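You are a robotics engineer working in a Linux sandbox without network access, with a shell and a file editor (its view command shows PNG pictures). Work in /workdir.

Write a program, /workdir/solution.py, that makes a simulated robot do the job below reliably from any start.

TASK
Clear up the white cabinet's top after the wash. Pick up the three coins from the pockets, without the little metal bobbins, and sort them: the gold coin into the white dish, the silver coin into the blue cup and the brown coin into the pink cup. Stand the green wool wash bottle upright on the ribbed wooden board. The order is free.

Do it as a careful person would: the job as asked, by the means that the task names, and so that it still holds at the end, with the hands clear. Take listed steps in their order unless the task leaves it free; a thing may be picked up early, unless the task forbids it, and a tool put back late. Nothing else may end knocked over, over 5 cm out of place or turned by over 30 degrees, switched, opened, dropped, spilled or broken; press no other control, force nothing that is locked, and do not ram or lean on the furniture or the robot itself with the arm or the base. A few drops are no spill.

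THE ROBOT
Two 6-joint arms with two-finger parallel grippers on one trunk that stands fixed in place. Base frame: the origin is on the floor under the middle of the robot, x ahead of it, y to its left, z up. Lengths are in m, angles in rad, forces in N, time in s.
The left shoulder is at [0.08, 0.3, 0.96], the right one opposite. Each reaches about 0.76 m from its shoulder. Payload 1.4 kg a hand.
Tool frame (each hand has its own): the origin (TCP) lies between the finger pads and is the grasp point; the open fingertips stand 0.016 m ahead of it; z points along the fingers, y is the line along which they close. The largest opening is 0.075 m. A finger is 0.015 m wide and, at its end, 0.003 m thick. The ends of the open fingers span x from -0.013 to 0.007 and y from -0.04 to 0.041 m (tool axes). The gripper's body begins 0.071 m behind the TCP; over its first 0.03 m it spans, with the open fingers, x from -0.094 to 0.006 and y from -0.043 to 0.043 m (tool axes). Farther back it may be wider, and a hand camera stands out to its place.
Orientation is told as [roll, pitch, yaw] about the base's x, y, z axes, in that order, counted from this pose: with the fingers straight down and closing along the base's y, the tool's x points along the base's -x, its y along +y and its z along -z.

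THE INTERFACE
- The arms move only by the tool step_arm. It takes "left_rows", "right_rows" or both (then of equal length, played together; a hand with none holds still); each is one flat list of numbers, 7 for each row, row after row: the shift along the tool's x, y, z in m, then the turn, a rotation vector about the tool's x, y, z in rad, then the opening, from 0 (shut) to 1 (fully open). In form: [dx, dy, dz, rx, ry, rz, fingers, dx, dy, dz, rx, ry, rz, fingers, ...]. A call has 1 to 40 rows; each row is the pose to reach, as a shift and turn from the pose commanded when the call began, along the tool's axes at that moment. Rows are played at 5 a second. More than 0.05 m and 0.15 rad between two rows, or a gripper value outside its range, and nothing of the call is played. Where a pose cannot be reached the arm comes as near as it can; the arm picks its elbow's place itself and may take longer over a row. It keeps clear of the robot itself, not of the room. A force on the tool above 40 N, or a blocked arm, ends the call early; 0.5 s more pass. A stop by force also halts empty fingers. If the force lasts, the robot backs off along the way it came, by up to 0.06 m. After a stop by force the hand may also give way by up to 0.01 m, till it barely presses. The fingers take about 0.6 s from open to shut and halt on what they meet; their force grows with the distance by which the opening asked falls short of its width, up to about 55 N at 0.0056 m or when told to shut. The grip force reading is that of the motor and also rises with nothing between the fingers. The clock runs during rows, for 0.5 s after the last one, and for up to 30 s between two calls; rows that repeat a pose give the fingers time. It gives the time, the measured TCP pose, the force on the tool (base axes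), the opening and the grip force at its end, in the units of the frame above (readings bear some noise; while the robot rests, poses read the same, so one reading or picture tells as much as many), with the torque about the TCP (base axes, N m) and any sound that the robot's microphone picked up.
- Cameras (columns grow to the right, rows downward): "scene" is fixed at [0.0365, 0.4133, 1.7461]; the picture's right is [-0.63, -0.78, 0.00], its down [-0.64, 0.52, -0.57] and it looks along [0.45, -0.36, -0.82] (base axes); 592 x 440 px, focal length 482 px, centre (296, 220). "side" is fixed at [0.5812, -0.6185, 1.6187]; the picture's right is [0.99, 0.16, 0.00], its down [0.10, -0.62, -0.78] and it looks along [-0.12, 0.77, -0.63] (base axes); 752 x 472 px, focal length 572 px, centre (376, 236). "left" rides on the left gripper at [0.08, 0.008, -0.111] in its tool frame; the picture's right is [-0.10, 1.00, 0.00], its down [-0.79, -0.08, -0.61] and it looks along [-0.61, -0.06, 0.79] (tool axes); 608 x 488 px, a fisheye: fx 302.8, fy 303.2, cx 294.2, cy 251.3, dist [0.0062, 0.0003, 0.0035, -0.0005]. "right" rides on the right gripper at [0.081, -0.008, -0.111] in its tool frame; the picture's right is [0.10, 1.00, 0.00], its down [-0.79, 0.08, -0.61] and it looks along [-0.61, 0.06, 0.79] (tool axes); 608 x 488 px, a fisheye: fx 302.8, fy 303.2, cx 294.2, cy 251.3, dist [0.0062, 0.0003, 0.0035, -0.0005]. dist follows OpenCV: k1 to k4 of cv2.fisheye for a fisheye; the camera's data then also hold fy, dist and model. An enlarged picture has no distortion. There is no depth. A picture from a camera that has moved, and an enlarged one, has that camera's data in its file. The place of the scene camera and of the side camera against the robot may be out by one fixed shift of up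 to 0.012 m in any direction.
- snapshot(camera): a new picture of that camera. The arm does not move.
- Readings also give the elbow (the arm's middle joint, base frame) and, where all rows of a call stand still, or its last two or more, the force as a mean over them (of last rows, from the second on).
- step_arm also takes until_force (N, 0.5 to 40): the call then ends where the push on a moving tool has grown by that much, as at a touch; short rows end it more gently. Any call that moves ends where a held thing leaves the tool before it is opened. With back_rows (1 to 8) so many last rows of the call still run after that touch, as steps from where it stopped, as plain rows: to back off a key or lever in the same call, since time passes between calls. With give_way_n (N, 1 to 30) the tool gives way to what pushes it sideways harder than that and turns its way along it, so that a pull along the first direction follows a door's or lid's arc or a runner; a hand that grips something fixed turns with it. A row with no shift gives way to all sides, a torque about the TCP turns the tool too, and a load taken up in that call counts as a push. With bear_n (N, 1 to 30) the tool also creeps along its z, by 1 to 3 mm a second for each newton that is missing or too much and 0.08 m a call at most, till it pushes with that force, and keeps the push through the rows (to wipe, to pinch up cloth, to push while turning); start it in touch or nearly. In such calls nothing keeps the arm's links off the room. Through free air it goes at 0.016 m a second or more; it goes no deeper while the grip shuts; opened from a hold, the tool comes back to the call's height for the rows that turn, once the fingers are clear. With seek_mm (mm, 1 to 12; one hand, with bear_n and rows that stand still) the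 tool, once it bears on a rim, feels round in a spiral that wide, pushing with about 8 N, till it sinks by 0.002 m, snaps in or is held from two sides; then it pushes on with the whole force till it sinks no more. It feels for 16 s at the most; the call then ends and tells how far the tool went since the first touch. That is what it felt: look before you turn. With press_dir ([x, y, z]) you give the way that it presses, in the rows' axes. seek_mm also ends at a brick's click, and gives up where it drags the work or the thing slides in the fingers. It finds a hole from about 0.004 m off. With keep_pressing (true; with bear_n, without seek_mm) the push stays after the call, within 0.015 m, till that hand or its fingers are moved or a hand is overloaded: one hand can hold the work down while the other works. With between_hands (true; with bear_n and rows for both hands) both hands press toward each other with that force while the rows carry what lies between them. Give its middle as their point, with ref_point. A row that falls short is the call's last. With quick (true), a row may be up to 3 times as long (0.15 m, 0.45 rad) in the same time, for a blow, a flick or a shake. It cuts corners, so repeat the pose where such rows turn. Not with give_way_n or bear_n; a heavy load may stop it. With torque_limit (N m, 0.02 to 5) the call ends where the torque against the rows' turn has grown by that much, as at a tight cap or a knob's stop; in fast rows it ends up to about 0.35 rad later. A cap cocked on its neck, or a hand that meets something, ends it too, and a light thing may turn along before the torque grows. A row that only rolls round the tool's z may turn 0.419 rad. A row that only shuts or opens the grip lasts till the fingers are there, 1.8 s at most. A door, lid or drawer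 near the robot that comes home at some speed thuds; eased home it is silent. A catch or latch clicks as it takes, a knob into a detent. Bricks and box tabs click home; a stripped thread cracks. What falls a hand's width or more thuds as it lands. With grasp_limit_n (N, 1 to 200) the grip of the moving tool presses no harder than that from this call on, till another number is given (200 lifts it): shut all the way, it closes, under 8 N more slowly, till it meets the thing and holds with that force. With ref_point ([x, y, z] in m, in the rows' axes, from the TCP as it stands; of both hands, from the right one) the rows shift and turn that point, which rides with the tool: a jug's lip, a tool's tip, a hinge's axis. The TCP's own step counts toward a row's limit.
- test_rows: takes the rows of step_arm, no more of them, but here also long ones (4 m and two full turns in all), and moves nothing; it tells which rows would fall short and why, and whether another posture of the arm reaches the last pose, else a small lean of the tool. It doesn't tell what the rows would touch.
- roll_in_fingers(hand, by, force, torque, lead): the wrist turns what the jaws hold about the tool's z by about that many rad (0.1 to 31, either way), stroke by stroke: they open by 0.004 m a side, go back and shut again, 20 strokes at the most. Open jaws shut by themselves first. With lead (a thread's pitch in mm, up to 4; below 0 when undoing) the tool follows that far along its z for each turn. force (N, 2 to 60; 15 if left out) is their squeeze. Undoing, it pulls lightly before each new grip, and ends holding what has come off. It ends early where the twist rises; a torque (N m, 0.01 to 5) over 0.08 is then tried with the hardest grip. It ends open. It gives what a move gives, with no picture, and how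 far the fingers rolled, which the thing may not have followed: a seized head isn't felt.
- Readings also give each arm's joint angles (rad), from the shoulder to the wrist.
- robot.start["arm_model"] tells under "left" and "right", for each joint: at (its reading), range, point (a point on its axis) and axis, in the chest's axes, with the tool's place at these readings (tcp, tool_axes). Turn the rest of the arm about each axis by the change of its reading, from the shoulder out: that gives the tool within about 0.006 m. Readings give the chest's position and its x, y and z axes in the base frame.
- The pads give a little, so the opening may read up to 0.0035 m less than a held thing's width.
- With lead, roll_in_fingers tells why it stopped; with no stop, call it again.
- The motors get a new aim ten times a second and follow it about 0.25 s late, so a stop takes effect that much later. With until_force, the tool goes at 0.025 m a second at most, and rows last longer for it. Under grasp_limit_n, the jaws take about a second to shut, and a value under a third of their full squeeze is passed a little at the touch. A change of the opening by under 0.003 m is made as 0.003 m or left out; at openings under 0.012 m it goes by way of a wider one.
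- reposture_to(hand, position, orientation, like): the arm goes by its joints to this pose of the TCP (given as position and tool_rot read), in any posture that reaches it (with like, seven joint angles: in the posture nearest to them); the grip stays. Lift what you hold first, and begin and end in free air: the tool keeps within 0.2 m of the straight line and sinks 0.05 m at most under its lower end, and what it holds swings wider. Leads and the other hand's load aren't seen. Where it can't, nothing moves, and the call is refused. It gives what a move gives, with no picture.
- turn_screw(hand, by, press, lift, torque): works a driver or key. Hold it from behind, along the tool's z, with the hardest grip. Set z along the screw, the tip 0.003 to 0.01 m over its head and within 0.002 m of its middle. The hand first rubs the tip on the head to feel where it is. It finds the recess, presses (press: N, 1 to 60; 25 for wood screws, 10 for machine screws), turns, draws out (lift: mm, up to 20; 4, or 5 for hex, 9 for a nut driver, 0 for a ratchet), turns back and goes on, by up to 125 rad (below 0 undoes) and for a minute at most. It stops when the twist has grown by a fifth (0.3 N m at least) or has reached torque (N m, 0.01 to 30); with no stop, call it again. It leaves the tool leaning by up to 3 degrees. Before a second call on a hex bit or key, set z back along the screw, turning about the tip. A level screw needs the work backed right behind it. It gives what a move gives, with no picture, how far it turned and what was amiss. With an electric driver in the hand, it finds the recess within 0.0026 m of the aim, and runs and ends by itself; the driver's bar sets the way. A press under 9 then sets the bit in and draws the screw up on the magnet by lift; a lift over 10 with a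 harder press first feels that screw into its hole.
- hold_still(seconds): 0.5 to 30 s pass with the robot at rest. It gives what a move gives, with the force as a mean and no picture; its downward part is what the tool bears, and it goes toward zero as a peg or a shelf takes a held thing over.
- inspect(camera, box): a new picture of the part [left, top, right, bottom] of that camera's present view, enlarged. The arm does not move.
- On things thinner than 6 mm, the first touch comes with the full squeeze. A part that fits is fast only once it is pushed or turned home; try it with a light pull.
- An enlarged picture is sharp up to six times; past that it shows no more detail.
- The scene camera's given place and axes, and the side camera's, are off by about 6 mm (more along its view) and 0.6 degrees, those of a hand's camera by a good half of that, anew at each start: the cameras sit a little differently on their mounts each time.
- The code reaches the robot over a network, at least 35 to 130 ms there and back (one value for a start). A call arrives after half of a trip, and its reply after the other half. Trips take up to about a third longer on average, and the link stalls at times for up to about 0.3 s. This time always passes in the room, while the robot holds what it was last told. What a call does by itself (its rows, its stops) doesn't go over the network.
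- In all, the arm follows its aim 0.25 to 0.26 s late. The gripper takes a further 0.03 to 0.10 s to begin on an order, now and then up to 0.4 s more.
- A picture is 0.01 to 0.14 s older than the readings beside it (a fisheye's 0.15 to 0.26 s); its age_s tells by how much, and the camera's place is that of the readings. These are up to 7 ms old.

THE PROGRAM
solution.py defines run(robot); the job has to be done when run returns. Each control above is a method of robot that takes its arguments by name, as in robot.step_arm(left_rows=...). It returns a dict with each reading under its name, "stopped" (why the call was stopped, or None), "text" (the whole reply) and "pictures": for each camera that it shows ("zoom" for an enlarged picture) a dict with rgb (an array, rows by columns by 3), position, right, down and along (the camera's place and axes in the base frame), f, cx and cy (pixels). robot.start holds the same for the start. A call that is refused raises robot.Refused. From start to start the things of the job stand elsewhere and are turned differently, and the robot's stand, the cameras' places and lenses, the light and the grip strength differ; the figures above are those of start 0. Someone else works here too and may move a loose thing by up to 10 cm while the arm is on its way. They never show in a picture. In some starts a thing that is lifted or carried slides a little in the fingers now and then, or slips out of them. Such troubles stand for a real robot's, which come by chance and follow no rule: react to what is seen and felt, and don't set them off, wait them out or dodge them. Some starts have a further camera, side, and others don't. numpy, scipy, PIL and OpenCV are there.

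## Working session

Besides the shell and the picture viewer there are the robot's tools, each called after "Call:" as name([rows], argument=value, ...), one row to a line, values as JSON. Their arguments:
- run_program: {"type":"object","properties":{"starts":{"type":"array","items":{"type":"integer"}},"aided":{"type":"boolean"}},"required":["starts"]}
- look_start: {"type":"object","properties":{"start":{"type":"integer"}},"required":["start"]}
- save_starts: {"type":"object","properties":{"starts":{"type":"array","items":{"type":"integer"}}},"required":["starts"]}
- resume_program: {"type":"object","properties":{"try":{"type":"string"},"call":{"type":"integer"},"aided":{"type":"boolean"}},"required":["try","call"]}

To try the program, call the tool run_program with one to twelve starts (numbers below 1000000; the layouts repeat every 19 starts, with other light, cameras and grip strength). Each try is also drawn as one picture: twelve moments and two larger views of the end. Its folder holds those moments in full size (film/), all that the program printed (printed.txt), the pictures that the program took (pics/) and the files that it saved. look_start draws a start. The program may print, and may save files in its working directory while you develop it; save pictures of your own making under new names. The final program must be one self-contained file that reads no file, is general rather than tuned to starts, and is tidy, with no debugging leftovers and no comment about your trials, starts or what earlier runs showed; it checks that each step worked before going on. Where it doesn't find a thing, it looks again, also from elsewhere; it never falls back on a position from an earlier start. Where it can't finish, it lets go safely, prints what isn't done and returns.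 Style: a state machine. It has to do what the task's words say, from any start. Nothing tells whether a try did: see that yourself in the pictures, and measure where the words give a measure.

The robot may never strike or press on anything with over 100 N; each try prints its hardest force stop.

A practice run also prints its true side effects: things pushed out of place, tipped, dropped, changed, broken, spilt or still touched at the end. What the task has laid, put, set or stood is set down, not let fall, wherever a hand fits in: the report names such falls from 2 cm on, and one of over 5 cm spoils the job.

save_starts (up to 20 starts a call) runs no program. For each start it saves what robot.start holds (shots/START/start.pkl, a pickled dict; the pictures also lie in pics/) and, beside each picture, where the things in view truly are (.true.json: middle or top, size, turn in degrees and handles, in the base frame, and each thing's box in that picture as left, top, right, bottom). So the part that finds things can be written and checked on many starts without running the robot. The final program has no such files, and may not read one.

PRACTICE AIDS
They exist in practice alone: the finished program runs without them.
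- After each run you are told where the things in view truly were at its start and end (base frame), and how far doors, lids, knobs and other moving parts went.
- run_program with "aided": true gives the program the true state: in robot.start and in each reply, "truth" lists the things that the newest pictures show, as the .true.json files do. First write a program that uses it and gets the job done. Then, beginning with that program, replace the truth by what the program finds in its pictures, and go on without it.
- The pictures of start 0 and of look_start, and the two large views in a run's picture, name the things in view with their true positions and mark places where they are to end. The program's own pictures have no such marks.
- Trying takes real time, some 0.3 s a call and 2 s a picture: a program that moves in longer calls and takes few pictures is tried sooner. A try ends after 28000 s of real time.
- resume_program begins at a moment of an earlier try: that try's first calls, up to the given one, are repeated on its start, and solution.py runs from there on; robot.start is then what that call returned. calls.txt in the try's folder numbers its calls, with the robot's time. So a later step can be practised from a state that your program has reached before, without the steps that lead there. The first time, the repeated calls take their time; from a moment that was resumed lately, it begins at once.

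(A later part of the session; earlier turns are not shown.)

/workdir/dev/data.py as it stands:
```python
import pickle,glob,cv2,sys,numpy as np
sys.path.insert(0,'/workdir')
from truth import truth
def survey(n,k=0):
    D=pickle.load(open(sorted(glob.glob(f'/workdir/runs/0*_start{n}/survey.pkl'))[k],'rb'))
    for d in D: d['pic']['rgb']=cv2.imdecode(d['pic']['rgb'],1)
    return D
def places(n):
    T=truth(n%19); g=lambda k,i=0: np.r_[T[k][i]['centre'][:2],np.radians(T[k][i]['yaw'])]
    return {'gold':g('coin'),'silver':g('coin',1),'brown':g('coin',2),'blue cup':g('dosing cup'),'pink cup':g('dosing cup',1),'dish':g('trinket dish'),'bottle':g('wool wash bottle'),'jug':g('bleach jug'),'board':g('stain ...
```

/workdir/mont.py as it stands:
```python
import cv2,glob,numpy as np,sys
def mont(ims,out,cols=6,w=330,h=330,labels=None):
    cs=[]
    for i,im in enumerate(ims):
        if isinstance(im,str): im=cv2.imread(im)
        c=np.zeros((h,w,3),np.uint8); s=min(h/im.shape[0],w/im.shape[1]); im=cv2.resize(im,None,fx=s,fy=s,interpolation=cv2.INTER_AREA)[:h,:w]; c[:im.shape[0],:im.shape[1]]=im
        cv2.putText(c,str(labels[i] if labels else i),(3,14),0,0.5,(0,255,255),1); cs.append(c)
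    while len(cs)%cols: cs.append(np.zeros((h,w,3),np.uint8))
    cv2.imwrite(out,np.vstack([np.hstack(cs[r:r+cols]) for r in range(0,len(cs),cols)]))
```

```bash
cd /workdir && cat src/e_top.py src/g_job.py
```

```text
# ------------------------------------------------------------------------------ the cabinet top

def middle(name, place):
    return place[:3] + UP * SHAPES[name].height / 2


def collar_of(bottle):
    return bottle[:3] + UP * COLLAR_HEIGHT + toward(bottle[3]) * COLLAR_SHIFT


def peaks(scores, grid, spacing):
    """The local maxima of a map, best first: their scores and their points."""
    top = (scores == ndimage.maximum_filter(scores, spacing)) & (scores > 0)
    order = np.argsort(-scores[top])
    return scores[top][order], grid[top][order]


class Top:
    """What is known of the things on the cabinet's top."""

    def __init__(self):
        self.places = {}
        self.specks = []  # (score, top) of all that may be a coin or a bobbin

    def calibrate(self, views):
        """Finds the coloured things, and by them the errors of the arms and cameras."""
        def agrees(name, place, view, seen):
            a, b = middle(name, place) - view.place, middle(name, seen) - view.place
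            return length(a / length(a) - b / length(b)) < 3.5 * view.mount.spread.max() + 0.03

        sightings = []
        for name in COLOURS:
            finds = [find for find in ((view, *search(view, name)) for view in views) if find[2] > 0.3]
            groups = [[lead] + [find for find in finds if find is not lead and agrees(name, lead[1], *find[:2])] for lead in finds]
            group = max(groups, key=lambda group: sum(score for _, _, score in group), default=[])
            sightings += [(view, name, middle(name, place)) for view, place, _ in reversed(group)]
        for _ in range(3):
            if len({name for _, name, _ in sightings}) < 3:
                raise Trouble("too few things are in sight")
            spots, sightings = adjust(sightings), []
            for name, spot in spots.items():
                self.places[name] = fit(views, name, np.r_[spot, TABLE, 0], 0.004)[0]
                for view in views:
                    place, score = climb(lambda trial: view.match(name, trial), self.places[name], [0.004, 0.004, 0, 0])
                    if score > 0.55:
                        sightings.append((view, name, middle(name, place)))

    def update(self, views, held=None):
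        """Brings the things' places up to date; gives the names of those that have moved."""
        moved = set()
        for name in SHAPES.keys() - {held}:
            old = self.places.get(name)
            place = self.find_dish(views, old) if name == "dish" else self.find_coloured(views, name, old)
            if place is not None:
                self.places[name] = place
                if old is None or length(place[:2] - old[:2]) > 0.012:
                    moved.add(name)
        return moved

    def drift(self, views, name):
        """How far from its known place the views show a coloured thing."""
        place = self.find_coloured(views, name, self.places[name])
        return 0.0 if place is None else length((place - self.places[name])[:2])

    def find_coloured(self, views, name, old):
        """A place for the thing that the views bear out clearly better than its old one, or None."""
        matches = [max(view.match(name, old), -0.2) for view in views] if old is not None else [0.0, 0.0]
        starts = [] if old is None else [old]
        if sorted(matches)[-2] < 0.55:
            starts += [place for place, score in (search(view, name) for view in views) if score > 0.3]
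        if name == "bottle":
            starts = [np.r_[start[:2], self.support(start), start[3]] for start in starts]
        place, score = max((fit(views, name, start) for start in starts), key=lambda found: found[1], default=(None, -np.inf))
        return place if score > sum(matches) + 0.3 and sum(max(view.match(name, place), 0) for view in views) > 0.5 else None

    def find_dish(self, views, old):
        grid = level_grid(TOP_LOW - 0.06, TOP_HIGH + 0.06, 0.002, TABLE)
        scores = sum(np.maximum(dish_map(view, grid), 0) for view in views) * self.free(grid, 0.04, "dish")
        (score, *_), (foot, *_) = peaks(scores, grid, 21)
        stayed = 0.0 if old is None else scores[length(grid - old[:3]) < 0.008].max()
        return np.r_[foot, 0] if score > max(1.4 * stayed, 0.6 + 0.2 * len(views)) else None

    def find_specks(self, views):
        grid = level_grid(TOP_LOW - 0.03, TOP_HIGH + 0.03, 0.002, TABLE)
        maps = np.sort([speck_map(view, grid) for view in views], 0)
        scores = (maps[-3:].mean(0) + maps.mean(0)) / 2 * self.free(grid, 0.01)
        self.specks = [(score, foot + UP * (BOBBIN_HEIGHT + COIN_THICKNESS))
                       for score, foot in zip(*peaks(scores, grid, 15)) if score > 0.25][:12]

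    def free(self, grid, margin, but=None):
        """Which points of a grid lie within the searched area, and this far from the things."""
        free = ((grid[..., :2] > TOP_LOW) & (grid[..., :2] < TOP_HIGH)).all(-1)
        for name, place in self.places.items():
            if name != but:
                shape = SHAPES[name]
                gaps = length(grid - place[:3]) - shape.sections[-1, 1] if shape.hollow else shape.distance(place, grid + UP * 0.007)
                free &= gaps > margin
        return free

    def over_board(self, point):
        """How far inside the board's edge a point lies, seen from above."""
        board = self.places.get("board")
        if board is None:
            return -np.inf
        return (SHAPES["board"].sections[0, 1:3] - abs((point[:3] - board[:3]) @ turn(UP * board[3]))[:2]).min()

    def support(self, point):
        return TABLE + BOARD_HEIGHT * (self.over_board(point) > 0)

    def distance(self, points, but=(), spot=None):
        """How far points are from all things, but for the named ones and the speck at a spot."""
        bodies = [(SHAPES[name], place) for name, place in self.places.items() if name not in but]
        bodies += [(BOBBIN, np.r_[top[:2], TABLE, 0]) for score, top in self.specks
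                   if score > CLEAR_SPECK and (spot is None or length(top[:2] - spot[:2]) > 0.025)]
        return np.min([shape.distance(place, points) for shape, place in bodies], 0)


# ------------------------------------------------------------------------------------- the job

POST = np.array([0.27, 0.24, 1.14, -0.3, 0.0, 0.62])  # where the left hand waits and watches; the right mirrors it
LOOKOUTS = np.array([[0.32, 0.14, 1.19, -0.2, 0.0, 0.72], [0.48, 0.08, 1.2, -0.3, 0.0, 0.6], [0.42, 0.3, 1.26, -0.5, 0.0, 1.1]])
MOST_TRIES, MOST_STEPS = 7, 200


class State(Enum):
    CALIBRATE = auto()
    SURVEY = auto()
    LOOK_ROUND = auto()
    CHOOSE = auto()
    REACH_COIN = auto()
    READ_COIN = auto()
    GRIP_COIN = auto()
    CARRY_COIN = auto()
    RELEASE_COIN = auto()
    PUT_COIN_BACK = auto()
    REACH_BOTTLE = auto()
    GRIP_BOTTLE = auto()
    CARRY_BOTTLE = auto()
    RELEASE_BOTTLE = auto()
    RECOVER = auto()
    FINISH = auto()


def mirrored(pose, arm):
    return pose * [1, arm.side, 1, arm.side, arm.side, 1]


class Job:
    """The state machine: each state is a method that checks its own work and names the next state."""

    def __init__(self, robot):
        self.robot, self.top = robot, Top()
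        self.arms = left, right = Arm(robot, "left"), Arm(robot, "right")
        self.planners = {left: Planner(self.top, left, right), right: Planner(self.top, right, left)}
        self.mounts = {name: Mount() for name in ("scene", "side") if name in robot.start["pictures"]}
        self.mounts.update(left=left, right=right)
        self.views = {}  # the latest picture of each camera
        self.tries = Counter()
        self.sorted = set()  # the coins that have gone into their vessels
        self.duds = []  # specks that have turned out to be no coin, or out of reach
        self.bottle_stands = False
        self.unseen = set()  # things that the last survey did not show
        self.arm = self.plan = self.held = None
        self.spot = self.colour = self.pick_plan = self.load = None  # of the coin in work
        self.grip = None  # the hand's pose and the bottle's place when it was taken

    def run(self):
        state = State.CALIBRATE
        for _ in range(MOST_STEPS):
            if state is State.FINISH:
                break
            try:
                state = getattr(self, state.name.lower())()
            except (Trouble, self.robot.Refused) as trouble:
                print(f"{state.name}: {trouble}")
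                self.tries["trouble"] += 1
                state = State.RECOVER if self.tries["trouble"] < 3 * MOST_TRIES else State.FINISH
        self.finish()

    # ------------------------------------------------------------------------------- helpers

    def look(self, *cameras):
        """New pictures, by all cameras if none is named."""
        for name in cameras or self.mounts:
            self.views[name] = View(self.robot.snapshot(camera=name)["pictures"][name], self.mounts[name])
        return [self.views[name] for name in cameras or self.mounts]

    def go(self, arm, goal, *load):
        if pose_distance(arm.pose, goal) > 0.01:
            arm.move(*self.planners[arm].way(goal, *load))

    def park(self, *arms):
        for arm in arms:
            if pose_distance(arm.pose, mirrored(POST, arm)) > 0.05:
                self.go(arm, mirrored(POST, arm))

    def take_up(self, plan):
        """Makes the plan's arm the working one."""
        if plan.cost >= BARRED:
            return False
        self.park(self.planners[plan.arm].other)
        self.arm, self.plan = plan.arm, plan
        return True

    def see_coin(self):
        """The middle and the colour of the coin near the spot, as the working hand sees it; or None."""
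        view = self.views[self.arm.name]
        pad = 0.036 * view.picture["f"] / length(self.spot - view.place)
        return measure_coin(enlarged(self.robot, self.arm.name, view, self.spot[None], pad), self.spot)

    def holds_coin(self):
        return 0.0215 < self.arm.gap < 0.0265

    def holds_bottle(self):
        return self.arm.opening == 0 and 0.026 < self.arm.gap < 0.056

    def collar(self):
        return collar_of(self.top.places["bottle"])

    # ------------------------------------------------------------------------------- looking

    def calibrate(self):
        """Raises the hands, and finds how far the cameras and the arms' readings are out."""
        lookout = shifted(LOOKOUTS[0], [0, 0.08 * self.tries["calibrate"], 0])
        self.tries["calibrate"] += 1
        for arm in self.arms:
            if arm.pose[2] < TABLE + 0.08:
                arm.move(shifted(arm.pose, 0.09 * UP))
                arm.settle()
            arm.move(mirrored(lookout, arm))
        views = self.look("left", "right")
        for arm in self.arms:
            arm.move(mirrored(POST, arm))
        views += self.look()
        for arm in self.arms:
            arm.locate_camera([view for view in views if view.mount is arm])
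        self.top.calibrate(views)
        return self.take_stock(views)

    def survey(self):
        self.park(*self.arms)
        return self.take_stock(self.look())

    def look_round(self):
        """Looks from other places for what has not been found."""
        self.tries["look round"] += 1
        views = []
        if VESSELS.keys() - self.sorted:
            self.duds = []
        for arm, lookout in product(self.arms, LOOKOUTS[1:]):
            pose = mirrored(lookout, arm)
            self.park(self.planners[arm].other)
            if self.planners[arm].margins(pose[None], OPEN).min() > 0.02:
                self.go(arm, pose)
                views += self.look(arm.name)
        self.park(*self.arms)
        return self.take_stock(views + self.look())

    def take_stock(self, views):
        self.top.update(views)
        self.top.find_specks(views)
        self.unseen = SHAPES.keys() - self.top.places.keys()
        bottle = self.top.places.get("bottle")
        if bottle is not None and max(view.match("bottle", bottle) for view in views) < 0.5:
            self.unseen.add("bottle")
        self.bottle_stands = "bottle" not in self.unseen and self.top.over_board(bottle) > 0.025
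        return State.CHOOSE

    def choose(self):
        """Coins first, while the board's side is free; then the bottle."""
        unsorted = VESSELS.keys() - self.sorted
        least = CLEAR_SPECK if not unsorted else 0.36 - 0.1 * min(self.tries["look round"], 1)
        spots = [spot for score, spot in self.top.specks
                 if score > least and all(length(spot[:2] - dud[:2]) > 0.016 for dud in self.duds)]
        if self.unseen and not self.tries["look round"]:
            return State.LOOK_ROUND
        if spots:
            self.spot, self.colour = spots[0], None
            return State.REACH_COIN
        if not self.bottle_stands and not self.unseen & {"bottle", "board"} and self.tries["bottle"] < MOST_TRIES:
            return State.REACH_BOTTLE
        if (unsorted or self.unseen) and self.tries["look round"] < 3:
            return State.LOOK_ROUND
        return State.FINISH

    # --------------------------------------------------------------------------------- coins

    def reach_coin(self):
        """Hovers over a speck; once it is known which coin that is, with the arm that suits its vessel too."""
        def whole_cost(plan):
            vessel = VESSELS.get(self.colour)
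            if vessel is None or plan.cost >= BARRED:
                return plan.cost
            load = coin_balls(self.spot, plan.pose)
            carry = self.planners[plan.arm].drop(vessel, load).cost if vessel in self.top.places else BARRED
            return plan.cost + carry + 0.5 * (plan.arm is not self.arm)

        plans = [planner.pick(self.spot) for planner in self.planners.values()]
        cost, plan = min(((whole_cost(plan), plan) for plan in plans), key=lambda choice: choice[0])
        if cost >= BARRED or self.tries[self.colour] >= MOST_TRIES:
            self.duds.append(self.spot)
            return State.CHOOSE
        measured = self.colour is not None and plan.arm is self.arm
        self.take_up(plan)
        self.arm.opening = COIN_OPENING
        self.go(self.arm, plan.hover)
        return State.GRIP_COIN if measured else State.READ_COIN

    def read_coin(self):
        """Sees which coin lies at the speck, and just where; from elsewhere too, as what it mirrors may hide its ring."""
        self.top.update(self.look())
        seen = self.see_coin()
        for slant in (0.7, -0.7):
            if seen is None and (peer := self.planners[self.arm].peer(self.spot, slant)).cost < BARRED:
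                self.go(self.arm, peer.hover)
                self.look(self.arm.name)
                seen = self.see_coin()
        if seen is None:
            self.duds.append(self.spot)
            return State.SURVEY
        self.spot, self.colour = seen
        self.sorted.discard(self.colour)
        return State.REACH_COIN

    def grip_coin(self):
        """Closes in by eye, and takes the coin by its rim, which is wider than the bobbin under it."""
        def pose(back):
            return shifted(self.plan.pose, self.spot - planned - back * axes[:, 2])

        arm, axes, planned = self.arm, axes_of(self.plan.pose), self.spot
        self.tries[self.colour] += 1
        for back in (0.02, 0.0):
            arm.move(pose(back), step=0.01)
            self.look(arm.name)
            centre, colour = self.see_coin() or (self.spot, None)
            if colour == self.colour:
                if length(centre - self.spot) > 0.015:
                    raise Trouble("the coin has been moved")
                self.spot = centre
        arm.home_in(pose(0.0), [0.003, 0.002, 0.008 if lies_flat(planned) else 0.0025])
        self.pick_plan = self.plan._replace(pose=arm.pose, hover=shifted(arm.pose, -0.05 * axes[:, 2]))
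        arm.set_fingers(0.0, grasp_limit_n=20)
        if not self.holds_coin():
            raise Trouble("the fingers have not met the coin's rim")
        self.held, self.load = self.colour, coin_balls(self.spot, arm.pose)
        arm.move(self.pick_plan.hover, step=0.012)
        self.duds.append(self.spot)
        return State.CARRY_COIN

    def carry_coin(self):
        vessel = VESSELS[self.colour]
        if not self.holds_coin():
            raise Trouble("the coin has slipped")
        if not self.take_up(self.planners[self.arm].drop(vessel, self.load)):
            return State.PUT_COIN_BACK
        self.go(self.arm, self.plan.hover, self.load, (self.top.places.keys() - {vessel}).intersection(VESSELS.values()))
        return State.CARRY_COIN if self.top.update(self.look()) else State.RELEASE_COIN

    def release_coin(self):
        """Lowers the coin into its vessel; a cup is first sighted by the hand itself."""
        arm, vessel = self.arm, VESSELS[self.colour]
        place, offset = self.top.places[vessel][:3], np.zeros(3)
        if vessel != "dish":
            seen, score = pinpoint(self.views[arm.name], vessel, place, CUP_OUTSIDE)
            if score > 0.4 and length(seen - place) < 0.025:
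                offset = seen - place
        hover = shifted(self.plan.hover, offset)
        arm.move(hover, shifted(self.plan.pose, offset), step=0.01)
        if vessel in self.top.update(self.look()):
            arm.move(hover, step=0.012)
            return State.CARRY_COIN
        arm.set_fingers(0.0)
        if not self.holds_coin():
            raise Trouble("the coin has slipped")
        arm.set_fingers(DROP_OPENING)
        arm.move(hover, step=0.012)
        arm.set_fingers(0.0)
        if self.holds_coin():
            raise Trouble("the coin has stayed in the fingers")
        self.held = None
        self.sorted.add(self.colour)  # unless the survey finds it on the top again
        return State.SURVEY

    def put_coin_back(self):
        self.go(self.arm, self.pick_plan.hover, self.load)
        self.arm.move(self.pick_plan.pose, step=0.01)
        self.arm.set_fingers(COIN_OPENING)
        self.held, self.duds = None, [dud for dud in self.duds if dud is not self.spot]
        self.arm.move(self.pick_plan.hover, step=0.012)
        return State.SURVEY

    # -------------------------------------------------------------------------------- bottle

    def reach_bottle(self):
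        """Comes up to the bottle in stages, seeing at each that it still stands where it did."""
        def whole_cost(plan):
            return plan.cost + min(self.planners[plan.arm].stand(plan.pose, bottle).cost, BARRED / 2)

        self.tries["bottle"] += 1
        bottle = self.top.places["bottle"]
        if not self.take_up(min((planner.seize(self.collar()) for planner in self.planners.values()), key=whole_cost)):
            raise Trouble("the bottle is out of reach")
        self.arm.opening = OPEN
        afar = shifted(self.plan.hover, -0.11 * toward(self.plan.hover[3]))
        clear = self.planners[self.arm].margins(afar[None], OPEN).min() > 0.02
        for stop in [afar] * int(clear) + [self.plan.hover]:
            self.go(self.arm, stop)
            if self.top.update(self.look()) & {"bottle", "jug"}:
                return State.CHOOSE
        return State.GRIP_BOTTLE

    def grip_bottle(self):
        """Takes the bottle by the collar of its cap, sighted from the hover; from close by, the shoulder hides it."""
        arm = self.arm
        collar, score = pinpoint(self.views[arm.name], "bottle", self.collar(), COLLAR_AND_CAP)
        if score < 0.2 or length(collar - self.collar()) > 0.035:
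            raise Trouble("the bottle's cap is not where it was")
        self.top.places["bottle"][:2] += (collar - self.collar())[:2]
        if not self.take_up(self.planners[arm].seize(collar)):
            raise Trouble("the bottle is out of reach")
        arm.move(self.plan.hover, self.plan.pose, step=0.012)
        arm.home_in(self.plan.pose, [0.003, 0.003, 0.003])
        if self.top.drift(self.look(), "bottle") > 0.025:
            raise Trouble("the bottle has been moved")
        arm.set_fingers(0.0, grasp_limit_n=200)
        if not self.holds_bottle():
            raise Trouble("the fingers have not met the collar")
        self.held, self.grip = "bottle", (arm.pose, self.top.places["bottle"].copy())
        return State.CARRY_BOTTLE

    def carry_bottle(self):
        """Lifts the bottle over to the board, or to a stop on the way for a better grip or for the other hand."""
        arm, planner, (grip, bottle) = self.arm, self.planners[self.arm], self.grip
        plan = direct = planner.stand(grip, bottle)
        if length((collar_of(bottle) - grip[:3])[:2]) > 0.013:
            plan = planner.stand(grip, bottle, bottle[:3] - 0.055 * toward(planner.bearing(bottle[:3])), 0.025)
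        elif direct.cost >= BARRED:
            plan = planner.stand(grip, bottle, (bottle + self.top.places["board"]) / 2, 0.1)
        if not self.take_up(plan):
            raise Trouble("there is no place for the bottle")
        path = np.vstack([arm.pose, planner.hop(plan.pose, bottle_balls(bottle, grip)), plan.pose])
        arm.follow(path, np.r_[[BOTTLE_WEIGHT] * (len(path) - 1), 0])
        if not self.holds_bottle():
            raise Trouble("the bottle has slipped")
        foot = arm.pose[:3] + axes_of(arm.pose) @ ((bottle[:3] - grip[:3]) @ axes_of(grip))
        self.top.places["bottle"] = np.r_[foot[:2], self.top.support(foot), bottle[3] + arm.pose[3] - grip[3]]
        self.top.update(self.look(), "bottle")
        if plan is not direct or self.top.over_board(self.top.places["bottle"]) > 0.03:
            return State.RELEASE_BOTTLE
        self.tries["bottle"] += 1
        return State.CARRY_BOTTLE if self.tries["bottle"] <= MOST_TRIES else State.RELEASE_BOTTLE

    def release_bottle(self):
        arm = self.arm
        arm.set_fingers(OPEN)
        self.held = None
        arm.move(arm.pose + self.plan.hover - self.plan.pose, step=0.012)
        return State.SURVEY

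    # ------------------------------------------------------------------------------ mishaps

    def recover(self):
        """Goes on with what the hand still holds; else it opens, backs off and looks again."""
        if not self.top.places:
            return State.CALIBRATE if self.tries["calibrate"] < 3 else State.FINISH
        for arm in self.arms:
            if pose_distance(arm.pose, mirrored(POST, arm)) > 0.05:
                arm.settle()
        if self.held in VESSELS and self.holds_coin():
            self.tries[self.colour] += 1
            return State.CARRY_COIN if self.tries[self.colour] < MOST_TRIES else State.PUT_COIN_BACK
        if self.held == "bottle" and self.holds_bottle() and self.tries["bottle"] < MOST_TRIES:
            self.tries["bottle"] += 1
            self.top.update(self.look(), "bottle")
            return State.CARRY_BOTTLE
        self.top.update(self.look())
        self.let_go()
        return State.SURVEY

    def let_go(self):
        arm, self.held = self.arm, None
        if arm and pose_distance(arm.pose, mirrored(POST, arm)) > 0.05:
            arm.set_fingers(min(max(arm.gap + 0.02, arm.opening), OPEN))
            ways = shifted(np.tile(arm.pose, (2, 1)), 0.05 * np.array([-axes_of(arm.pose)[:, 2], UP]))
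            arm.move(ways[np.argmax(self.planners[arm].margins(ways, arm.opening).min(1))], step=0.012)

    def finish(self):
        """Leaves the hands empty and clear, and tells what is not done."""
        try:
            if self.held in VESSELS and self.holds_coin():
                self.put_coin_back()
            self.let_go()
            if self.top.places:
                self.park(*self.arms)
        except (Trouble, self.robot.Refused) as trouble:
            print(f"Not done: drawing the hands back ({trouble}).")
        for colour in VESSELS.keys() - self.sorted:
            print(f"Not done: the {colour} coin is not in the {VESSELS[colour]}.")
        if not self.bottle_stands:
            print("Not done: the wool wash bottle does not stand on the board.")


def run(robot):
    Job(robot).run()
```

```bash
cd /workdir && ls runs/033_start96 runs/033_start96/pics | head -150; sed -n 1,400p runs/033_start96/log.txt | cut -c1-220 | sed -n 1,200p
```

```text
runs/033_start96:
calls.txt
film
film.png
log.txt
pics
printed.txt
solution.py
states.pkl

runs/033_start96/pics:
000_left.json
000_left.png
000_right.json
000_right.png
000_scene.json
000_scene.png
000_side.json
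000_side.png
009_left.json
009_left.png
010_right.json
010_right.png
013_scene.json
013_scene.png
014_side.json
014_side.png
015_left.json
015_left.png
016_right.json
016_right.png
019_scene.json
019_scene.png
020_side.json
020_side.png
021_left.json
021_left.png
022_right.json
022_right.png
023_zoom.json
023_zoom.png
026_right.json
026_right.png
027_zoom.json
027_zoom.png
030_right.json
030_right.png
031_zoom.json
031_zoom.png
035_right.json
035_right.png
036_zoom.json
036_zoom.png
039_right.json
039_right.png
040_zoom.json
040_zoom.png
045_scene.json
045_scene.png
046_side.json
046_side.png
047_left.json
047_left.png
048_right.json
048_right.png
051_scene.json
051_scene.png
052_side.json
052_side.png
053_left.json
053_left.png
054_right.json
054_right.png
056_scene.json
056_scene.png
057_side.json
057_side.png
058_left.json
058_left.png
059_right.json
059_right.png
067_scene.json
067_scene.png
068_side.json
068_side.png
069_left.json
069_left.png
070_right.json
070_right.png
073_scene.json
073_scene.png
074_side.json
074_side.png
075_left.json
075_left.png
076_right.json
076_right.png
077_zoom.json
077_zoom.png
080_right.json
080_right.png
081_zoom.json
081_zoom.png
083_right.json
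083_right.png
084_zoom.json
084_zoom.png
091_scene.json
091_scene.png
092_side.json
092_side.png
093_left.json
093_left.png
094_right.json
094_right.png
096_scene.json
096_scene.png
097_side.json
097_side.png
098_left.json
098_left.png
099_right.json
099_right.png
101_scene.json
101_scene.png
102_side.json
102_side.png
103_left.json
103_left.png
104_right.json
104_right.png
111_scene.json
111_scene.png
112_side.json
112_side.png
113_left.json
113_left.png
114_right.json
114_right.png
116_scene.json
116_scene.png
117_side.json
117_side.png
118_left.json
118_left.png
119_right.json
119_right.png
120_zoom.json
120_zoom.png
122_right.json
CALIBRATE call 0 t 0 cpu 1  
   moved {'dish': ([0.5, -0.23], '[-4  0]')}
   specks 0.83(0.438,0.042) 0.77(0.456,-0.114) 0.73(0.442,-0.038) 0.45(0.464,0.490) 0.44(0.494,0.488) 0.39(0.386,0.492) stands False
   errs {'jug': '[-6 -4]', 'bottle': '[-14  -2]', 'board': '[-4 -3]', 'blue cup': '[-4 -1]', 'pink cup': '[-4 -1]', 'dish': '[-4  0]'} [(array([ 1, -1,  1, 95,  7, 52,  0,  0,  2]), array([23, -4, -3])), (array([ -3,   5
CHOOSE call 14 t 17 cpu 8  
   SHIFT ('reach_coin', 'spot', (-0.045, 0.03))
REACH_COIN call 14 t 17 cpu 8  
   plan 1.5 right [0.387 0.071 0.889 0.232 0.    0.634] q [ 0.92  0.57  1.52  0.54 -0.37  0.59]
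READ_COIN call 15 t 29 cpu 9 right 
   coin none [0.393 0.072 0.884]
   coin none [0.393 0.072 0.884]
   coin brown [0.443 0.049 0.883] d [ 50 -23  -1] tool [-40 -35 103] err [3 4 0] hsv [25.665  0.466  0.649]
REACH_COIN call 26 t 44 cpu 15 right brown
   plan 3.4 right [0.439 0.043 0.888 1.06  0.    0.685] q [ 0.68  0.56  1.58  0.36  0.26 -0.31]
GRIP_COIN call 27 t 50 cpu 16 right brown
   coin brown [0.444 0.048 0.885] d [ 1 -1  2] tool [-5 -2 27] err [4 3 2] hsv [26.586  0.473  0.795]
   coin none [0.444 0.048 0.885]
   home [-1  1  0] -> [-1  1  0] 0
   fingers 0.000: gap 0.0450 -> 0.0231 at [ 0.442  0.043  0.89   1.058 -0.004  0.687] ([0.44, 0.045, 0.883], 0) -> ([0.441, 0.044, 0.883], 0)
   SHIFT ('carry_coin', 'pink cup', (-0.05, 0.04), 'brown')
CARRY_COIN call 35 t 62 cpu 19 right brown
   plan 5.5 right [ 0.396  0.137  0.946  0.995 -0.009  0.846] q [ 0.89  0.52  1.5   0.29  0.09 -0.08]
   moved {'pink cup': ([0.45, 0.102], '[-4 -1]')}
CARRY_COIN call 40 t 66 cpu 22 right brown
   plan 5.5 right [ 0.444  0.1    0.946  0.265 -0.001  0.837] q [ 0.9   0.62  1.31  0.49 -0.44  0.46]
RELEASE_COIN call 45 t 72 cpu 24 right brown
   pin pink cup 1.00 [0.457 0.105 0.872] d [7 3 2] tool [60  2 90] err [3 2]
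   fingers 0.000: gap 0.0231 -> 0.0231 at [ 0.45   0.104  0.947  0.263 -0.004  0.84 ] ([0.45, 0.105, 0.941], 10) -> ([0.45, 0.105, 0.941], 10)
   fingers 0.031: gap 0.0231 -> 0.0312 at [ 0.45   0.104  0.947  0.264 -0.004  0.838] ([0.45, 0.105, 0.941], 10) -> ([0.455, 0.107, 0.875], 0)
   fingers 0.000: gap 0.0312 -> 0.0000 at [ 0.439  0.1    0.983  0.264 -0.002  0.835] ([0.455, 0.107, 0.875], 0) -> ([0.455, 0.107, 0.875], 0)
SURVEY call 54 t 85 cpu 26 right brown
   specks 0.77(0.458,-0.114) 0.67(0.440,-0.038) 0.62(0.436,0.042) 0.35(0.502,0.488) 0.33(0.356,0.094) 0.31(0.418,0.490) stands False
CHOOSE call 59 t 90 cpu 28 right brown
REACH_COIN call 59 t 90 cpu 28 right 
   plan 0.0 right [ 0.454 -0.116  0.891  0.432  0.     0.312] q [ 0.43  0.54  1.49  0.81  0.02 -0.01]
READ_COIN call 60 t 96 cpu 28 right 
   coin gold [ 0.462 -0.113  0.883] d [ 4  1 -1] tool [-7 -1 60] err [2 2 0] hsv [41.961  0.487  0.91 ]
REACH_COIN call 65 t 96 cpu 31 right gold
   plan 0.0 right [ 0.458 -0.114  0.89   0.431  0.     0.315] q [ 0.43  0.55  1.47  0.81  0.02 -0.01]
GRIP_COIN call 65 t 96 cpu 32 right gold
   coin gold [ 0.462 -0.113  0.883] d [ 1 -1  0] tool [-3 -2 30] err [2 2 0] hsv [41.681  0.486  0.933]
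   coin gold [ 0.463 -0.115  0.883] d [ 1 -2  0] tool [-2 -2  9] err [3 0 0] hsv [41.364  0.49   0.974]
   home [ 0 -2  1] -> [-2 -1 -2] 1
   fingers 0.000: gap 0.0447 -> 0.0237 at [ 0.458 -0.117  0.887  0.432  0.004  0.311] ([0.46, -0.115, 0.883], 0) -> ([0.46, -0.114, 0.883], 0)
   SHIFT ('carry_coin', 'dish', (-0.03, -0.07), 'gold')
CARRY_COIN call 74 t 113 cpu 35 right gold
   plan 1.6 right [ 0.465 -0.296  0.9   -0.33   0.001  0.273] q [ 0.    0.46  1.56  0.87 -0.07  0.32]
   moved {'dish': ([0.502, -0.232], '[-2 -2]')}
CARRY_COIN call 79 t 118 cpu 37 right gold
   plan 1.6 right [ 0.495 -0.232  0.9    0.261  0.005  0.394] q [ 0.14  0.49  1.54  0.73  0.07 -0.11]
   SHIFT ('release_coin', 'dish', (-0.02, -0.05), 'gold')
RELEASE_COIN call 84 t 124 cpu 40 right gold
   fingers 0.000: gap 0.0237 -> 0.0237 at [ 0.476 -0.281  0.902  0.261  0.007  0.396] ([0.479, -0.28, 0.898], 5) -> ([0.479, -0.28, 0.898], 5)
   fingers 0.031: gap 0.0237 -> 0.0307 at [ 0.479 -0.28   0.902  0.264  0.008  0.411] ([0.479, -0.28, 0.898], 5) -> ([0.474, -0.284, 0.881], 66)
   fingers 0.000: gap 0.0307 -> 0.0000 at [ 0.47  -0.283  0.944  0.266  0.002  0.396] ([0.472, -0.287, 0.871], 0) -> ([0.472, -0.287, 0.871], 0)
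SURVEY call 93 t 139 cpu 42 right gold
   moved {'dish': ([0.5, -0.23], '[-3  0]')}
   specks 0.67(0.438,-0.038) 0.64(0.456,-0.114) 0.63(0.436,0.044) 0.33(0.498,0.488) 0.31(0.422,0.490) 0.30(0.402,0.490) stands False
CHOOSE call 98 t 143 cpu 44 right gold
REACH_COIN call 98 t 143 cpu 44 right 
   plan 0.0 right [ 0.434 -0.041  0.891  0.64   0.     0.333] q [ 0.6   0.6   1.4   0.82  0.03 -0.04]
READ_COIN call 99 t 150 cpu 44 right 
   coin silver [ 0.442 -0.033  0.884] d [4 5 0] tool [-8  1 59] err [2 2 1] hsv [57.149  0.027  0.882]
REACH_COIN call 104 t 150 cpu 47 right silver
   plan 0.1 right [ 0.438 -0.036  0.891  0.655  0.     0.383] q [ 0.6   0.58  1.44  0.75  0.04 -0.05]
   SHIFT ('grip_coin', 'spot', (-0.035, -0.03), 'silver')
GRIP_COIN call 104 t 150 cpu 48 right silver
   coin none [ 0.407 -0.063  0.884]
   coin none [ 0.407 -0.063  0.884]
   home [-2 -1 -1] -> [-2 -1 -1] 0
   fingers 0.000: gap 0.0447 -> 0.0000 at [ 0.402 -0.066  0.888  0.661  0.008  0.38 ] ([0.44, -0.035, 0.883], 0) -> ([0.44, -0.035, 0.883], 0)
   !! Trouble("the fingers have not met the coin's rim")
RECOVER call 111 t 164 cpu 51 right silver
   fingers 0.020: gap 0.0000 -> 0.0200 at [ 0.403 -0.066  0.889  0.66  -0.001  0.381] ([0.44, -0.035, 0.883], 0) -> ([0.44, -0.035, 0.883], 0)
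SURVEY call 118 t 171 cpu 52 right silver
   specks 0.66(0.440,-0.038) 0.65(0.456,-0.114) 0.63(0.436,0.042) 0.35(0.356,0.094) 0.34(0.498,0.490) 0.32(0.440,0.490) stands False
CHOOSE call 123 t 174 cpu 55 right silver
REACH_COIN call 123 t 174 cpu 55 right 
   plan 0.0 right [ 0.436 -0.041  0.891  0.686  0.     0.337] q [ 0.59  0.6   1.39  0.82  0.05 -0.09]
READ_COIN call 124 t 181 cpu 55 right 
   coin silver [ 0.442 -0.032  0.884] d [2 6 0] tool [-8  3 60] err [2 3 1] hsv [57.07   0.029  0.886]
REACH_COIN call 129 t 181 cpu 58 right silver
   plan 0.1 right [ 0.438 -0.035  0.89   0.65   0.     0.398] q [ 0.6   0.57  1.46  0.72  0.04 -0.05]
GRIP_COIN call 130 t 186 cpu 59 right silver
   coin silver [ 0.443 -0.033  0.884] d [ 1 -1  0] tool [-2 -2 29] err [3 2 1] hsv [58.729  0.026  0.853]
   coin silver [ 0.427 -0.048  0.887] d [-16 -16   3] tool [16 -2 -4] err [-13 -13   4] hsv [180.123   0.004   0.584]
   !! Trouble('the coin has been moved')
RECOVER call 136 t 192 cpu 62 right silver
   fingers 0.065: gap 0.0450 -> 0.0650 at [ 0.438 -0.037  0.89   0.652 -0.     0.396] ([0.44, -0.035, 0.883], 0) -> ([0.44, -0.035, 0.883], 0)
SURVEY call 143 t 199 cpu 63 right silver
   specks 0.67(0.440,-0.034) 0.64(0.456,-0.114) 0.62(0.438,0.040) 0.34(0.500,0.488) 0.33(0.402,0.490) 0.32(0.356,0.094) stands False
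CHOOSE call 148 t 203 cpu 66 right silver
REACH_COIN call 148 t 203 cpu 66 right 
   plan 0.1 right [ 0.436 -0.037  0.891  0.655  0.     0.353] q [ 0.6   0.6   1.41  0.8   0.04 -0.05]
READ_COIN call 149 t 210 cpu 66 right 
   coin silver [ 0.442 -0.032  0.884] d [2 2 0] tool [-6  0 58] err [2 3 1] hsv [64.401  0.038  0.887]
REACH_COIN call 154 t 210 cpu 69 right silver
   plan 0.1 right [ 0.438 -0.035  0.89   0.653  0.     0.393] q [ 0.6   0.57  1.45  0.73  0.04 -0.05]
GRIP_COIN call 154 t 210 cpu 70 right silver
   coin silver [ 0.443 -0.032  0.884] d [0 0 0] tool [-4 -2 27] err [3 3 1] hsv [60.489  0.028  0.881]
   coin none [ 0.443 -0.032  0.884]
   home [-3 -1 -1] -> [ 0 -1 -1] 1
   fingers 0.000: gap 0.0439 -> 0.0234 at [ 0.438 -0.035  0.889  0.653  0.001  0.393] ([0.44, -0.035, 0.883], 0) -> ([0.439, -0.034, 0.883], 1)
CARRY_COIN call 163 t 228 cpu 73 right silver
   plan 5.6 right [ 0.505  0.013  0.946  0.946 -0.004  0.764] q [ 0.55  0.58  1.35  0.5   0.29 -0.3 ]
   SHIFT ('release_coin', 'blue cup', (-0.015, -0.02), 'silver')
RELEASE_COIN call 168 t 231 cpu 75 right silver
   pin blue cup 1.00 [0.517 0.019 0.87 ] d [24 20  0] tool [43 -9 93] err [5 0]
   moved {'blue cup': ([0.51, 0.018], '[-2 -2]')}
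CARRY_COIN call 174 t 240 cpu 77 right silver
   plan 5.5 right [ 0.504  0.016  0.947  0.306 -0.005  0.609] q [ 0.65  0.72  1.04  0.81 -0.18  0.28]
RELEASE_COIN call 179 t 243 cpu 79 right silver
   pin blue cup 1.00 [0.514 0.021 0.87 ] d [4 3 0] tool [ 42   3 100] err [2 1]
   fingers 0.000: gap 0.0234 -> 0.0234 at [ 0.508  0.02   0.947  0.307 -0.005  0.604] ([0.507, 0.023, 0.942], 12) -> ([0.507, 0.023, 0.942], 12)
   fingers 0.031: gap 0.0234 -> 0.0304 at [ 0.508  0.02   0.944  0.307 -0.006  0.6  ] ([0.507, 0.023, 0.942], 12) -> ([0.506, 0.022, 0.875], 0)
   fingers 0.000: gap 0.0304 -> 0.0000 at [ 0.498  0.015  0.982  0.304 -0.006  0.611] ([0.506, 0.022, 0.875], 0) -> ([0.506, 0.022, 0.875], 0)
SURVEY call 188 t 257 cpu 81 right silver
   specks 0.68(0.438,-0.034) 0.65(0.458,-0.114) 0.62(0.438,0.040) 0.34(0.356,0.094) 0.32(0.502,0.488) 0.31(0.446,0.490) stands False
CHOOSE call 193 t 261 cpu 83 right silver
   SHIFT ('reach_bottle', 'bottle', (-0.05, -0.06))
REACH_BOTTLE call 193 t 261 cpu 83 right silver
   plan 0.1 left [ 0.746  0.051  1.113 -0.353  0.     1.766] q [-0.35  0.82  1.11 -0.64 -0.01 -0.05]
   moved {'bottle': ([0.798, 0.112], '[-7  0]')}
CHOOSE call 198 t 270 cpu 87 left silver
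REACH_BOTTLE call 198 t 270 cpu 87 left silver
   plan 1.4 left [ 0.79   0.113  1.113 -0.262  0.     1.826] q [-0.25  0.95  0.92 -0.65 -0.02 -0.06]
GRIP_BOTTLE call 208 t 279 cpu 91 left silver
   pin bottle 0.42 [0.802 0.11  1.112] d [ 9 -2 -1] tool [18  1 71] err [-3 -2]
   plan 2.7 left [ 0.795  0.112  1.112 -0.263  0.     1.856] q [-0.25  1.    0.87 -0.68 -0.02 -0.06]
   home [0 0 1] -> [0 0 1] 0
   fingers 0.000: gap 0.0749 -> 0.0476 at [ 0.796  0.113  1.111 -0.268 -0.003  1.856] ([0.805, 0.112, 0.993], 0) -> ([0.805, 0.112, 0.993], 0)
   SHIFT ('carry_bottle', 'board', (0.02, -0.07))
CARRY_BOTTLE call 214 t 287 cpu 91 left silver
   plan 0.7 left [ 0.463  0.232  1.129 -0.525 -0.003  1.856] q [ 0.1  -0.33  2.58 -1.12 -0.6  -0.25]
   hop 12 lift 46
   moved {'board': ([0.451, 0.296], '[-4 -3]')}
CARRY_BOTTLE call 219 t 313 cpu 94 left silver
   plan 1.0 left [ 0.443  0.3    1.129 -0.436 -0.003  1.856] q [ 0.36 -0.38  2.63 -1.16 -0.76 -0.34]
   hop 4 lift 29
RELEASE_BOTTLE call 224 t 327 cpu 96 left silver
   fingers 0.075: gap 0.0473 -> 0.0749 at [ 0.442  0.301  1.126 -0.433 -0.     1.851] ([0.451, 0.307, 1.012], 2) -> ([0.45, 0.313, 1.011], 0)
SURVEY call 226 t 332 cpu 96 left silver
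   moved {'bottle': ([0.444, 0.311], '[-6 -2]')}
   specks 0.66(0.436,-0.034) 0.65(0.456,-0.116) 0.62(0.436,0.042) 0.31(0.356,-0.196) 0.30(0.354,0.094) stands True
CHOOSE call 231 t 338 cpu 97 left silver
FINISH call 231 t 338 cpu 97 left silver
END 231 337.7
```

```bash
cd /workdir && cat dev/hooks.py dev/lib.py; tail -5 solution.py
```

```text
import pickle as _pk, time as _time
_log=open('log.txt','w'); np.set_printoptions(suppress=True,precision=3,linewidth=220)
def log(*a): print(*a,file=_log,flush=True)
_J=[]; _D=[]
def _truth(name,near):
    T=[t for r in _J[0].robot.last for t in r if t['name']==name]
    return min(T,key=lambda t:length(np.array(t['centre'][:2])-near[:2])) if T else None
class _R:
    def __init__(s,r): s.r=r; s.start=r.start; s.Refused=r.Refused; s.last=[r.start.get('truth',[])]; s.n=0; s.t=0; s.p={}
    def __getattr__(s,k):
        def f(**kw):
            s.n+=1; o=getattr(s.r,k)(**kw); s.t=o.get('t',s.t)
            if k=='snapshot': s.p[kw['camera']]=s.n
            if o.get('truth'): s.last=[o['truth']]
            if o.get('stopped'): log('   STOP call',s.n,o['stopped'])
            return o
        return f
def _mm(v): return (np.asarray(v)*1000).round().astype(int)
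def _dump(J,name):
    arm=lambda a:{k:({x:y for x,y in v.items() if x not in('pictures','arm_model','truth')} if k=='reply' else v) for k,v in vars(a).items() if k!='robot'}
    _D.append(_pk.dumps(dict(state=name,call=J.robot.n,pic=J.robot.p.copy(),top=vars(J.top),arms=[arm(a) for a in J.arms],mounts={k:m.error for k,m in J.mounts.items()},arm=J.arm and J.arm.name,plan=J.plan and (J.plan.cost,J.plan.pose,J.plan.hover),spot=J.spot,colour=J.colour,truth=J.robot.last)))
    _pk.dump(_D,open('states.pkl','wb'))
def _wrap_state(name):
    f=getattr(Job,name)
    def g(self):
        log('%s call %d t %.0f cpu %.0f'%(name.upper(),self.robot.n,self.robot.t,_time.process_time()),self.arm.name if self.arm else '',self.colour or '')
        _dump(self,name)
        try: return f(self)
        except Exception as e: log('   !!',repr(e)); raise
    setattr(Job,name,g)
for _s in State: _wrap_state(_s.name.lower())
_NAMES={'jug':'bleach jug','bottle':'wool wash bottle','board':'stain board','dish':'trinket dish','blue cup':'dosing cup','pink cup':'dosing cup'}
def _err(name,p):
    t=_truth(_NAMES.get(name,name),p); return None if t is None else _mm(p[:2]-t['centre'][:2])
_mc=measure_coin
def measure_coin(view,guess):
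    r=_mc(view,guess); A=view.mount
    if r is None: log('   coin none',guess); return r
    c=r[0]; t=_truth('coin',c)
    log('   coin',r[1],c,'d',_mm(c-guess),'tool',_mm((c-A.pose[:3])@axes_of(A.pose)),'err',t and _mm(c-t['centre']),'hsv',_HS.get(tuple(c)))
    return r
_hi=Arm.home_in
def _home_in(self,goal,within):
    e=lambda:_mm((goal-self.pose)[:3]@axes_of(goal)); a=e(); n=_J[0].robot.n; _hi(self,goal,within); log('   home',a,'->',e(),_J[0].robot.n-n)
Arm.home_in=_home_in
_pp=pinpoint
def pinpoint(view,name,guess,bodies):
    c,s=_pp(view,name,guess,bodies); A=view.mount
    log('   pin',name,'%.2f'%s,c,'d',_mm(c-guess),'tool',_mm((c-A.pose[:3])@axes_of(A.pose)),'err',_err(name,c)); return c,s
_up=Top.update
def _update(self,views,held=None):
    m=_up(self,views,held)
    if m: log('   moved',{k:(self.places[k][:2].round(3).tolist(),str(_err(k,self.places[k]))) for k in m})
    return m
Top.update=_update
_ts=Job.take_stock
def _take_stock(self,views):
    r=_ts(self,views); log('   specks',' '.join('%.2f(%.3f,%.3f)'%(s,*p[:2]) for s,p in self.top.specks[:6]),'stands',self.bottle_stands)
    if self.robot.n<25: log('   errs',{k:str(_err(k,p)) for k,p in self.top.places.items()},[(_mm(a.error),_mm(a.shift(a.error))) for a in self.arms])
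    return r
Job.take_stock=_take_stock
_tu=Job.take_up
def _take_up(self,plan):
    log('   plan %.1f'%plan.cost,plan.arm.name,plan.pose,'q',plan.arm.joints(plan.pose).round(2)); return _tu(self,plan)
Job.take_up=_take_up
_sf=Arm.set_fingers
def _set_fingers(self,opening,**k):
    g=self.gap; n='wool wash bottle' if self.pose[2]>1.05 else 'coin'; t=_truth(n,self.pose[:3]); _sf(self,opening,**k); u=_truth(n,self.pose[:3])
    log('   fingers %.3f: gap %.4f -> %.4f at'%(opening,g,self.gap),self.pose,t and (t['centre'],t.get('tilt')),'->',u and (u['centre'],u.get('tilt')))
Arm.set_fingers=_set_fingers
_hp=Planner.hop
def _hop(self,goal,load):
    H=_hp(self,goal,load); log('   hop',len(H),'lift',_mm(H[:,2].max()-self.arm.pose[2])); return H
Planner.hop=_hop
_cco=coin_colour; _HS={}
def coin_colour(view,centre):
    near = toward(np.arctan2(*(view.place - centre)[1::-1]) + np.linspace(-0.9, 0.9, 25))
    rim = view.sample(view.rgb, centre + near * COIN_RADIUS - UP * COIN_THICKNESS * np.linspace(0.3, 0.65, 3)[:, None, None])
    _HS[tuple(centre)]=cv2.cvtColor(np.median(rim, (0, 1), keepdims=True), cv2.COLOR_RGB2HSV)[0, 0]
    return _cco(view,centre)
SHIFT=[]
def _wrap_shift(name):
    f=getattr(Job,name)
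    def g(self):
        for e in SHIFT:
            if e[0]==name and (len(e)<4 or e[3]==self.colour):
                SHIFT.remove(e); log('   SHIFT',e)
                if e[1]=='spot': self.spot=self.spot+np.r_[e[2],0]
                else: self.top.places[e[1]]=self.top.places[e[1]]+np.r_[e[2],0,0]
                if name in('grip_coin','release_coin'): self.plan=self.plan._replace(pose=shifted(self.plan.pose,np.r_[e[2],0]),hover=shifted(self.plan.hover,np.r_[e[2],0]))
                break
        return f(self)
    setattr(Job,name,g)
for _s in State: _wrap_shift(_s.name.lower())
FORCE=globals().get('FORCE',None)
_cc=Job.carry_coin
def _carry_coin(self):
    if FORCE and self.colour in FORCE and not self.tries['forced'+self.colour]:
        self.tries['forced'+self.colour]=1; a=self.arm
        a.move(shifted(a.pose,np.array(FORCE[self.colour]))); a.set_fingers(0.04); a.set_fingers(0.0)
    return _cc(self)
Job.carry_coin=_carry_coin
NOSIDE=False
def run(robot):
    if NOSIDE: robot.start['pictures'].pop('side',None)
    _J.append(Job(_R(robot))); _J[0].run(); log('END',_J[0].robot.n,_J[0].robot.t)
import sys,time,glob,types; sys.path.insert(0,'/workdir/dev'); sys.path.insert(0,'/workdir')
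for f in sorted(glob.glob('/workdir/src/[a-z]_*.py')): exec(compile(open(f).read(),f,'exec'))
from data import *
from mont import mont
np.set_printoptions(suppress=True,precision=2,linewidth=220)
HOME=lambda s:{'position':[0.305,0.3*s,0.886],'tool_rot':[0,0,0]}
def rig(n,want):
    D=survey(n); M={'scene':Mount(),'side':Mount()}
    for h,s in(('left',1),('right',-1)):
        d=[x for x in D if x['cam']==h and x['tag']=='A'][0]
        A=M[h]=Arm(types.SimpleNamespace(start=dict(d['read'],pictures={h:d['pic']})),h)
        A.home=(np.array([0.305,0.3*s,0.886]),FINGERS_DOWN); A.home_angles=inverse(A.base,*A.home)
    V=[]
    for d in D:
        if d['tag']+d['cam'] in want: v=View(d['pic'],M[d['cam']]); v.tag=d['tag']+d['cam']; V.append(v)
    return V,M
def calibrated(n,want=['Aleft','Bleft','Aright','Bright','Ascene','Aside'],kind='t'):
    V,M=rig(n,want); err,cs,P=pickle.load(open(f'/tmp/cal_{kind}.pkl','rb'))[n]
    for k,m in M.items(): m.error=err[k]
    for h in cs: M[h].camera_shift=cs[h]
    for v in V: v.align()
    return V,M,P
def overlay(v,name,p,k=3,col=(0,0,255),im=None):
    R=v.pixels(SHAPES[name].outline(p))
    if im is None: im=cv2.resize(v.picture['rgb'][...,::-1],None,fx=k,fy=k,interpolation=cv2.INTER_CUBIC)
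    for slab in zip(R,R[1:]): cv2.polylines(im,[cv2.convexHull((((np.vstack(slab)+0.5)*k-0.5)).round().astype(np.int32))],True,col,1)
    lo=np.maximum(R.min((0,1))*k-30,0).astype(int); hi=(R.max((0,1))*k+30).astype(int)
    return im,im[lo[1]:hi[1],lo[0]:hi[0]]
import json,os
def pic(path):
    d=json.load(open(path[:-4]+'.json')); d['rgb']=cv2.imread(path)[...,::-1].copy(); return d
def states(run): return [pickle.loads(x) for x in pickle.load(open(glob.glob(f'/workdir/runs/{run}*')[0]+'/states.pkl','rb'))]
def restore(run,call,state=None):
    d=glob.glob(f'/workdir/runs/{run}*')[0]; S=[s for s in states(run) if s['call']==call and state in(None,s['state'])][0]
    st={'pictures':{c:pic(f'{d}/pics/000_{c}.png') for c in S['mounts']}}; st.update(S['arms'][0]['reply'])
    J=Job(types.SimpleNamespace(start=st)); vars(J.top).update(S['top'])
    for a,v in zip(J.arms,S['arms']): vars(a).update(v)
    for k,e in S['mounts'].items(): J.mounts[k].error=e
    J.arm=J.mounts.get(S['arm']); J.plan=S['plan'] and Plan(S['plan'][0],J.arm,*S['plan'][1:]); J.spot,J.colour,J.truth,J.dir,J.S=S['spot'],S['colour'],S['truth'][0],d,S
    return J

def views_after(J,call):
    "the first complete set of snapshots at or after a call"
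    calls=[l.split() for l in open(J.dir+'/calls.txt') if l[0].isdigit()]
    k=sum(c[-1] in('snapshot','inspect') for c in calls if int(c[0])<=call)
    fs=[f for f in sorted(glob.glob(J.dir+'/pics/*.png')) if not os.path.basename(f).startswith('000')][k:]
    V={}
    for f in fs:
        c=f.split('_')[-1][:-4]
        if c in V or c=='zoom': break
        V[c]=View(pic(f),J.mounts[c]); V[c].file=f
    return V
def run(robot):
    if NOSIDE: robot.start['pictures'].pop('side',None)
    _J.append(Job(_R(robot))); _J[0].run(); log('END',_J[0].robot.n,_J[0].robot.t)
SHIFT=[('reach_coin','spot',(-0.045,0.03)),('carry_coin','dish',(-0.03,-0.07),'gold'),('release_coin','dish',(-0.02,-0.05),'gold'),('grip_coin','spot',(-0.035,-0.03),'silver'),('carry_coin','pink cup',(-0.05,0.04),'brown'),('release_coin','blue cup',(-0.015,-0.02),'silver'),
('reach_bottle','bottle',(-0.05,-0.06)),('carry_bottle','board',(0.02,-0.07))]
```

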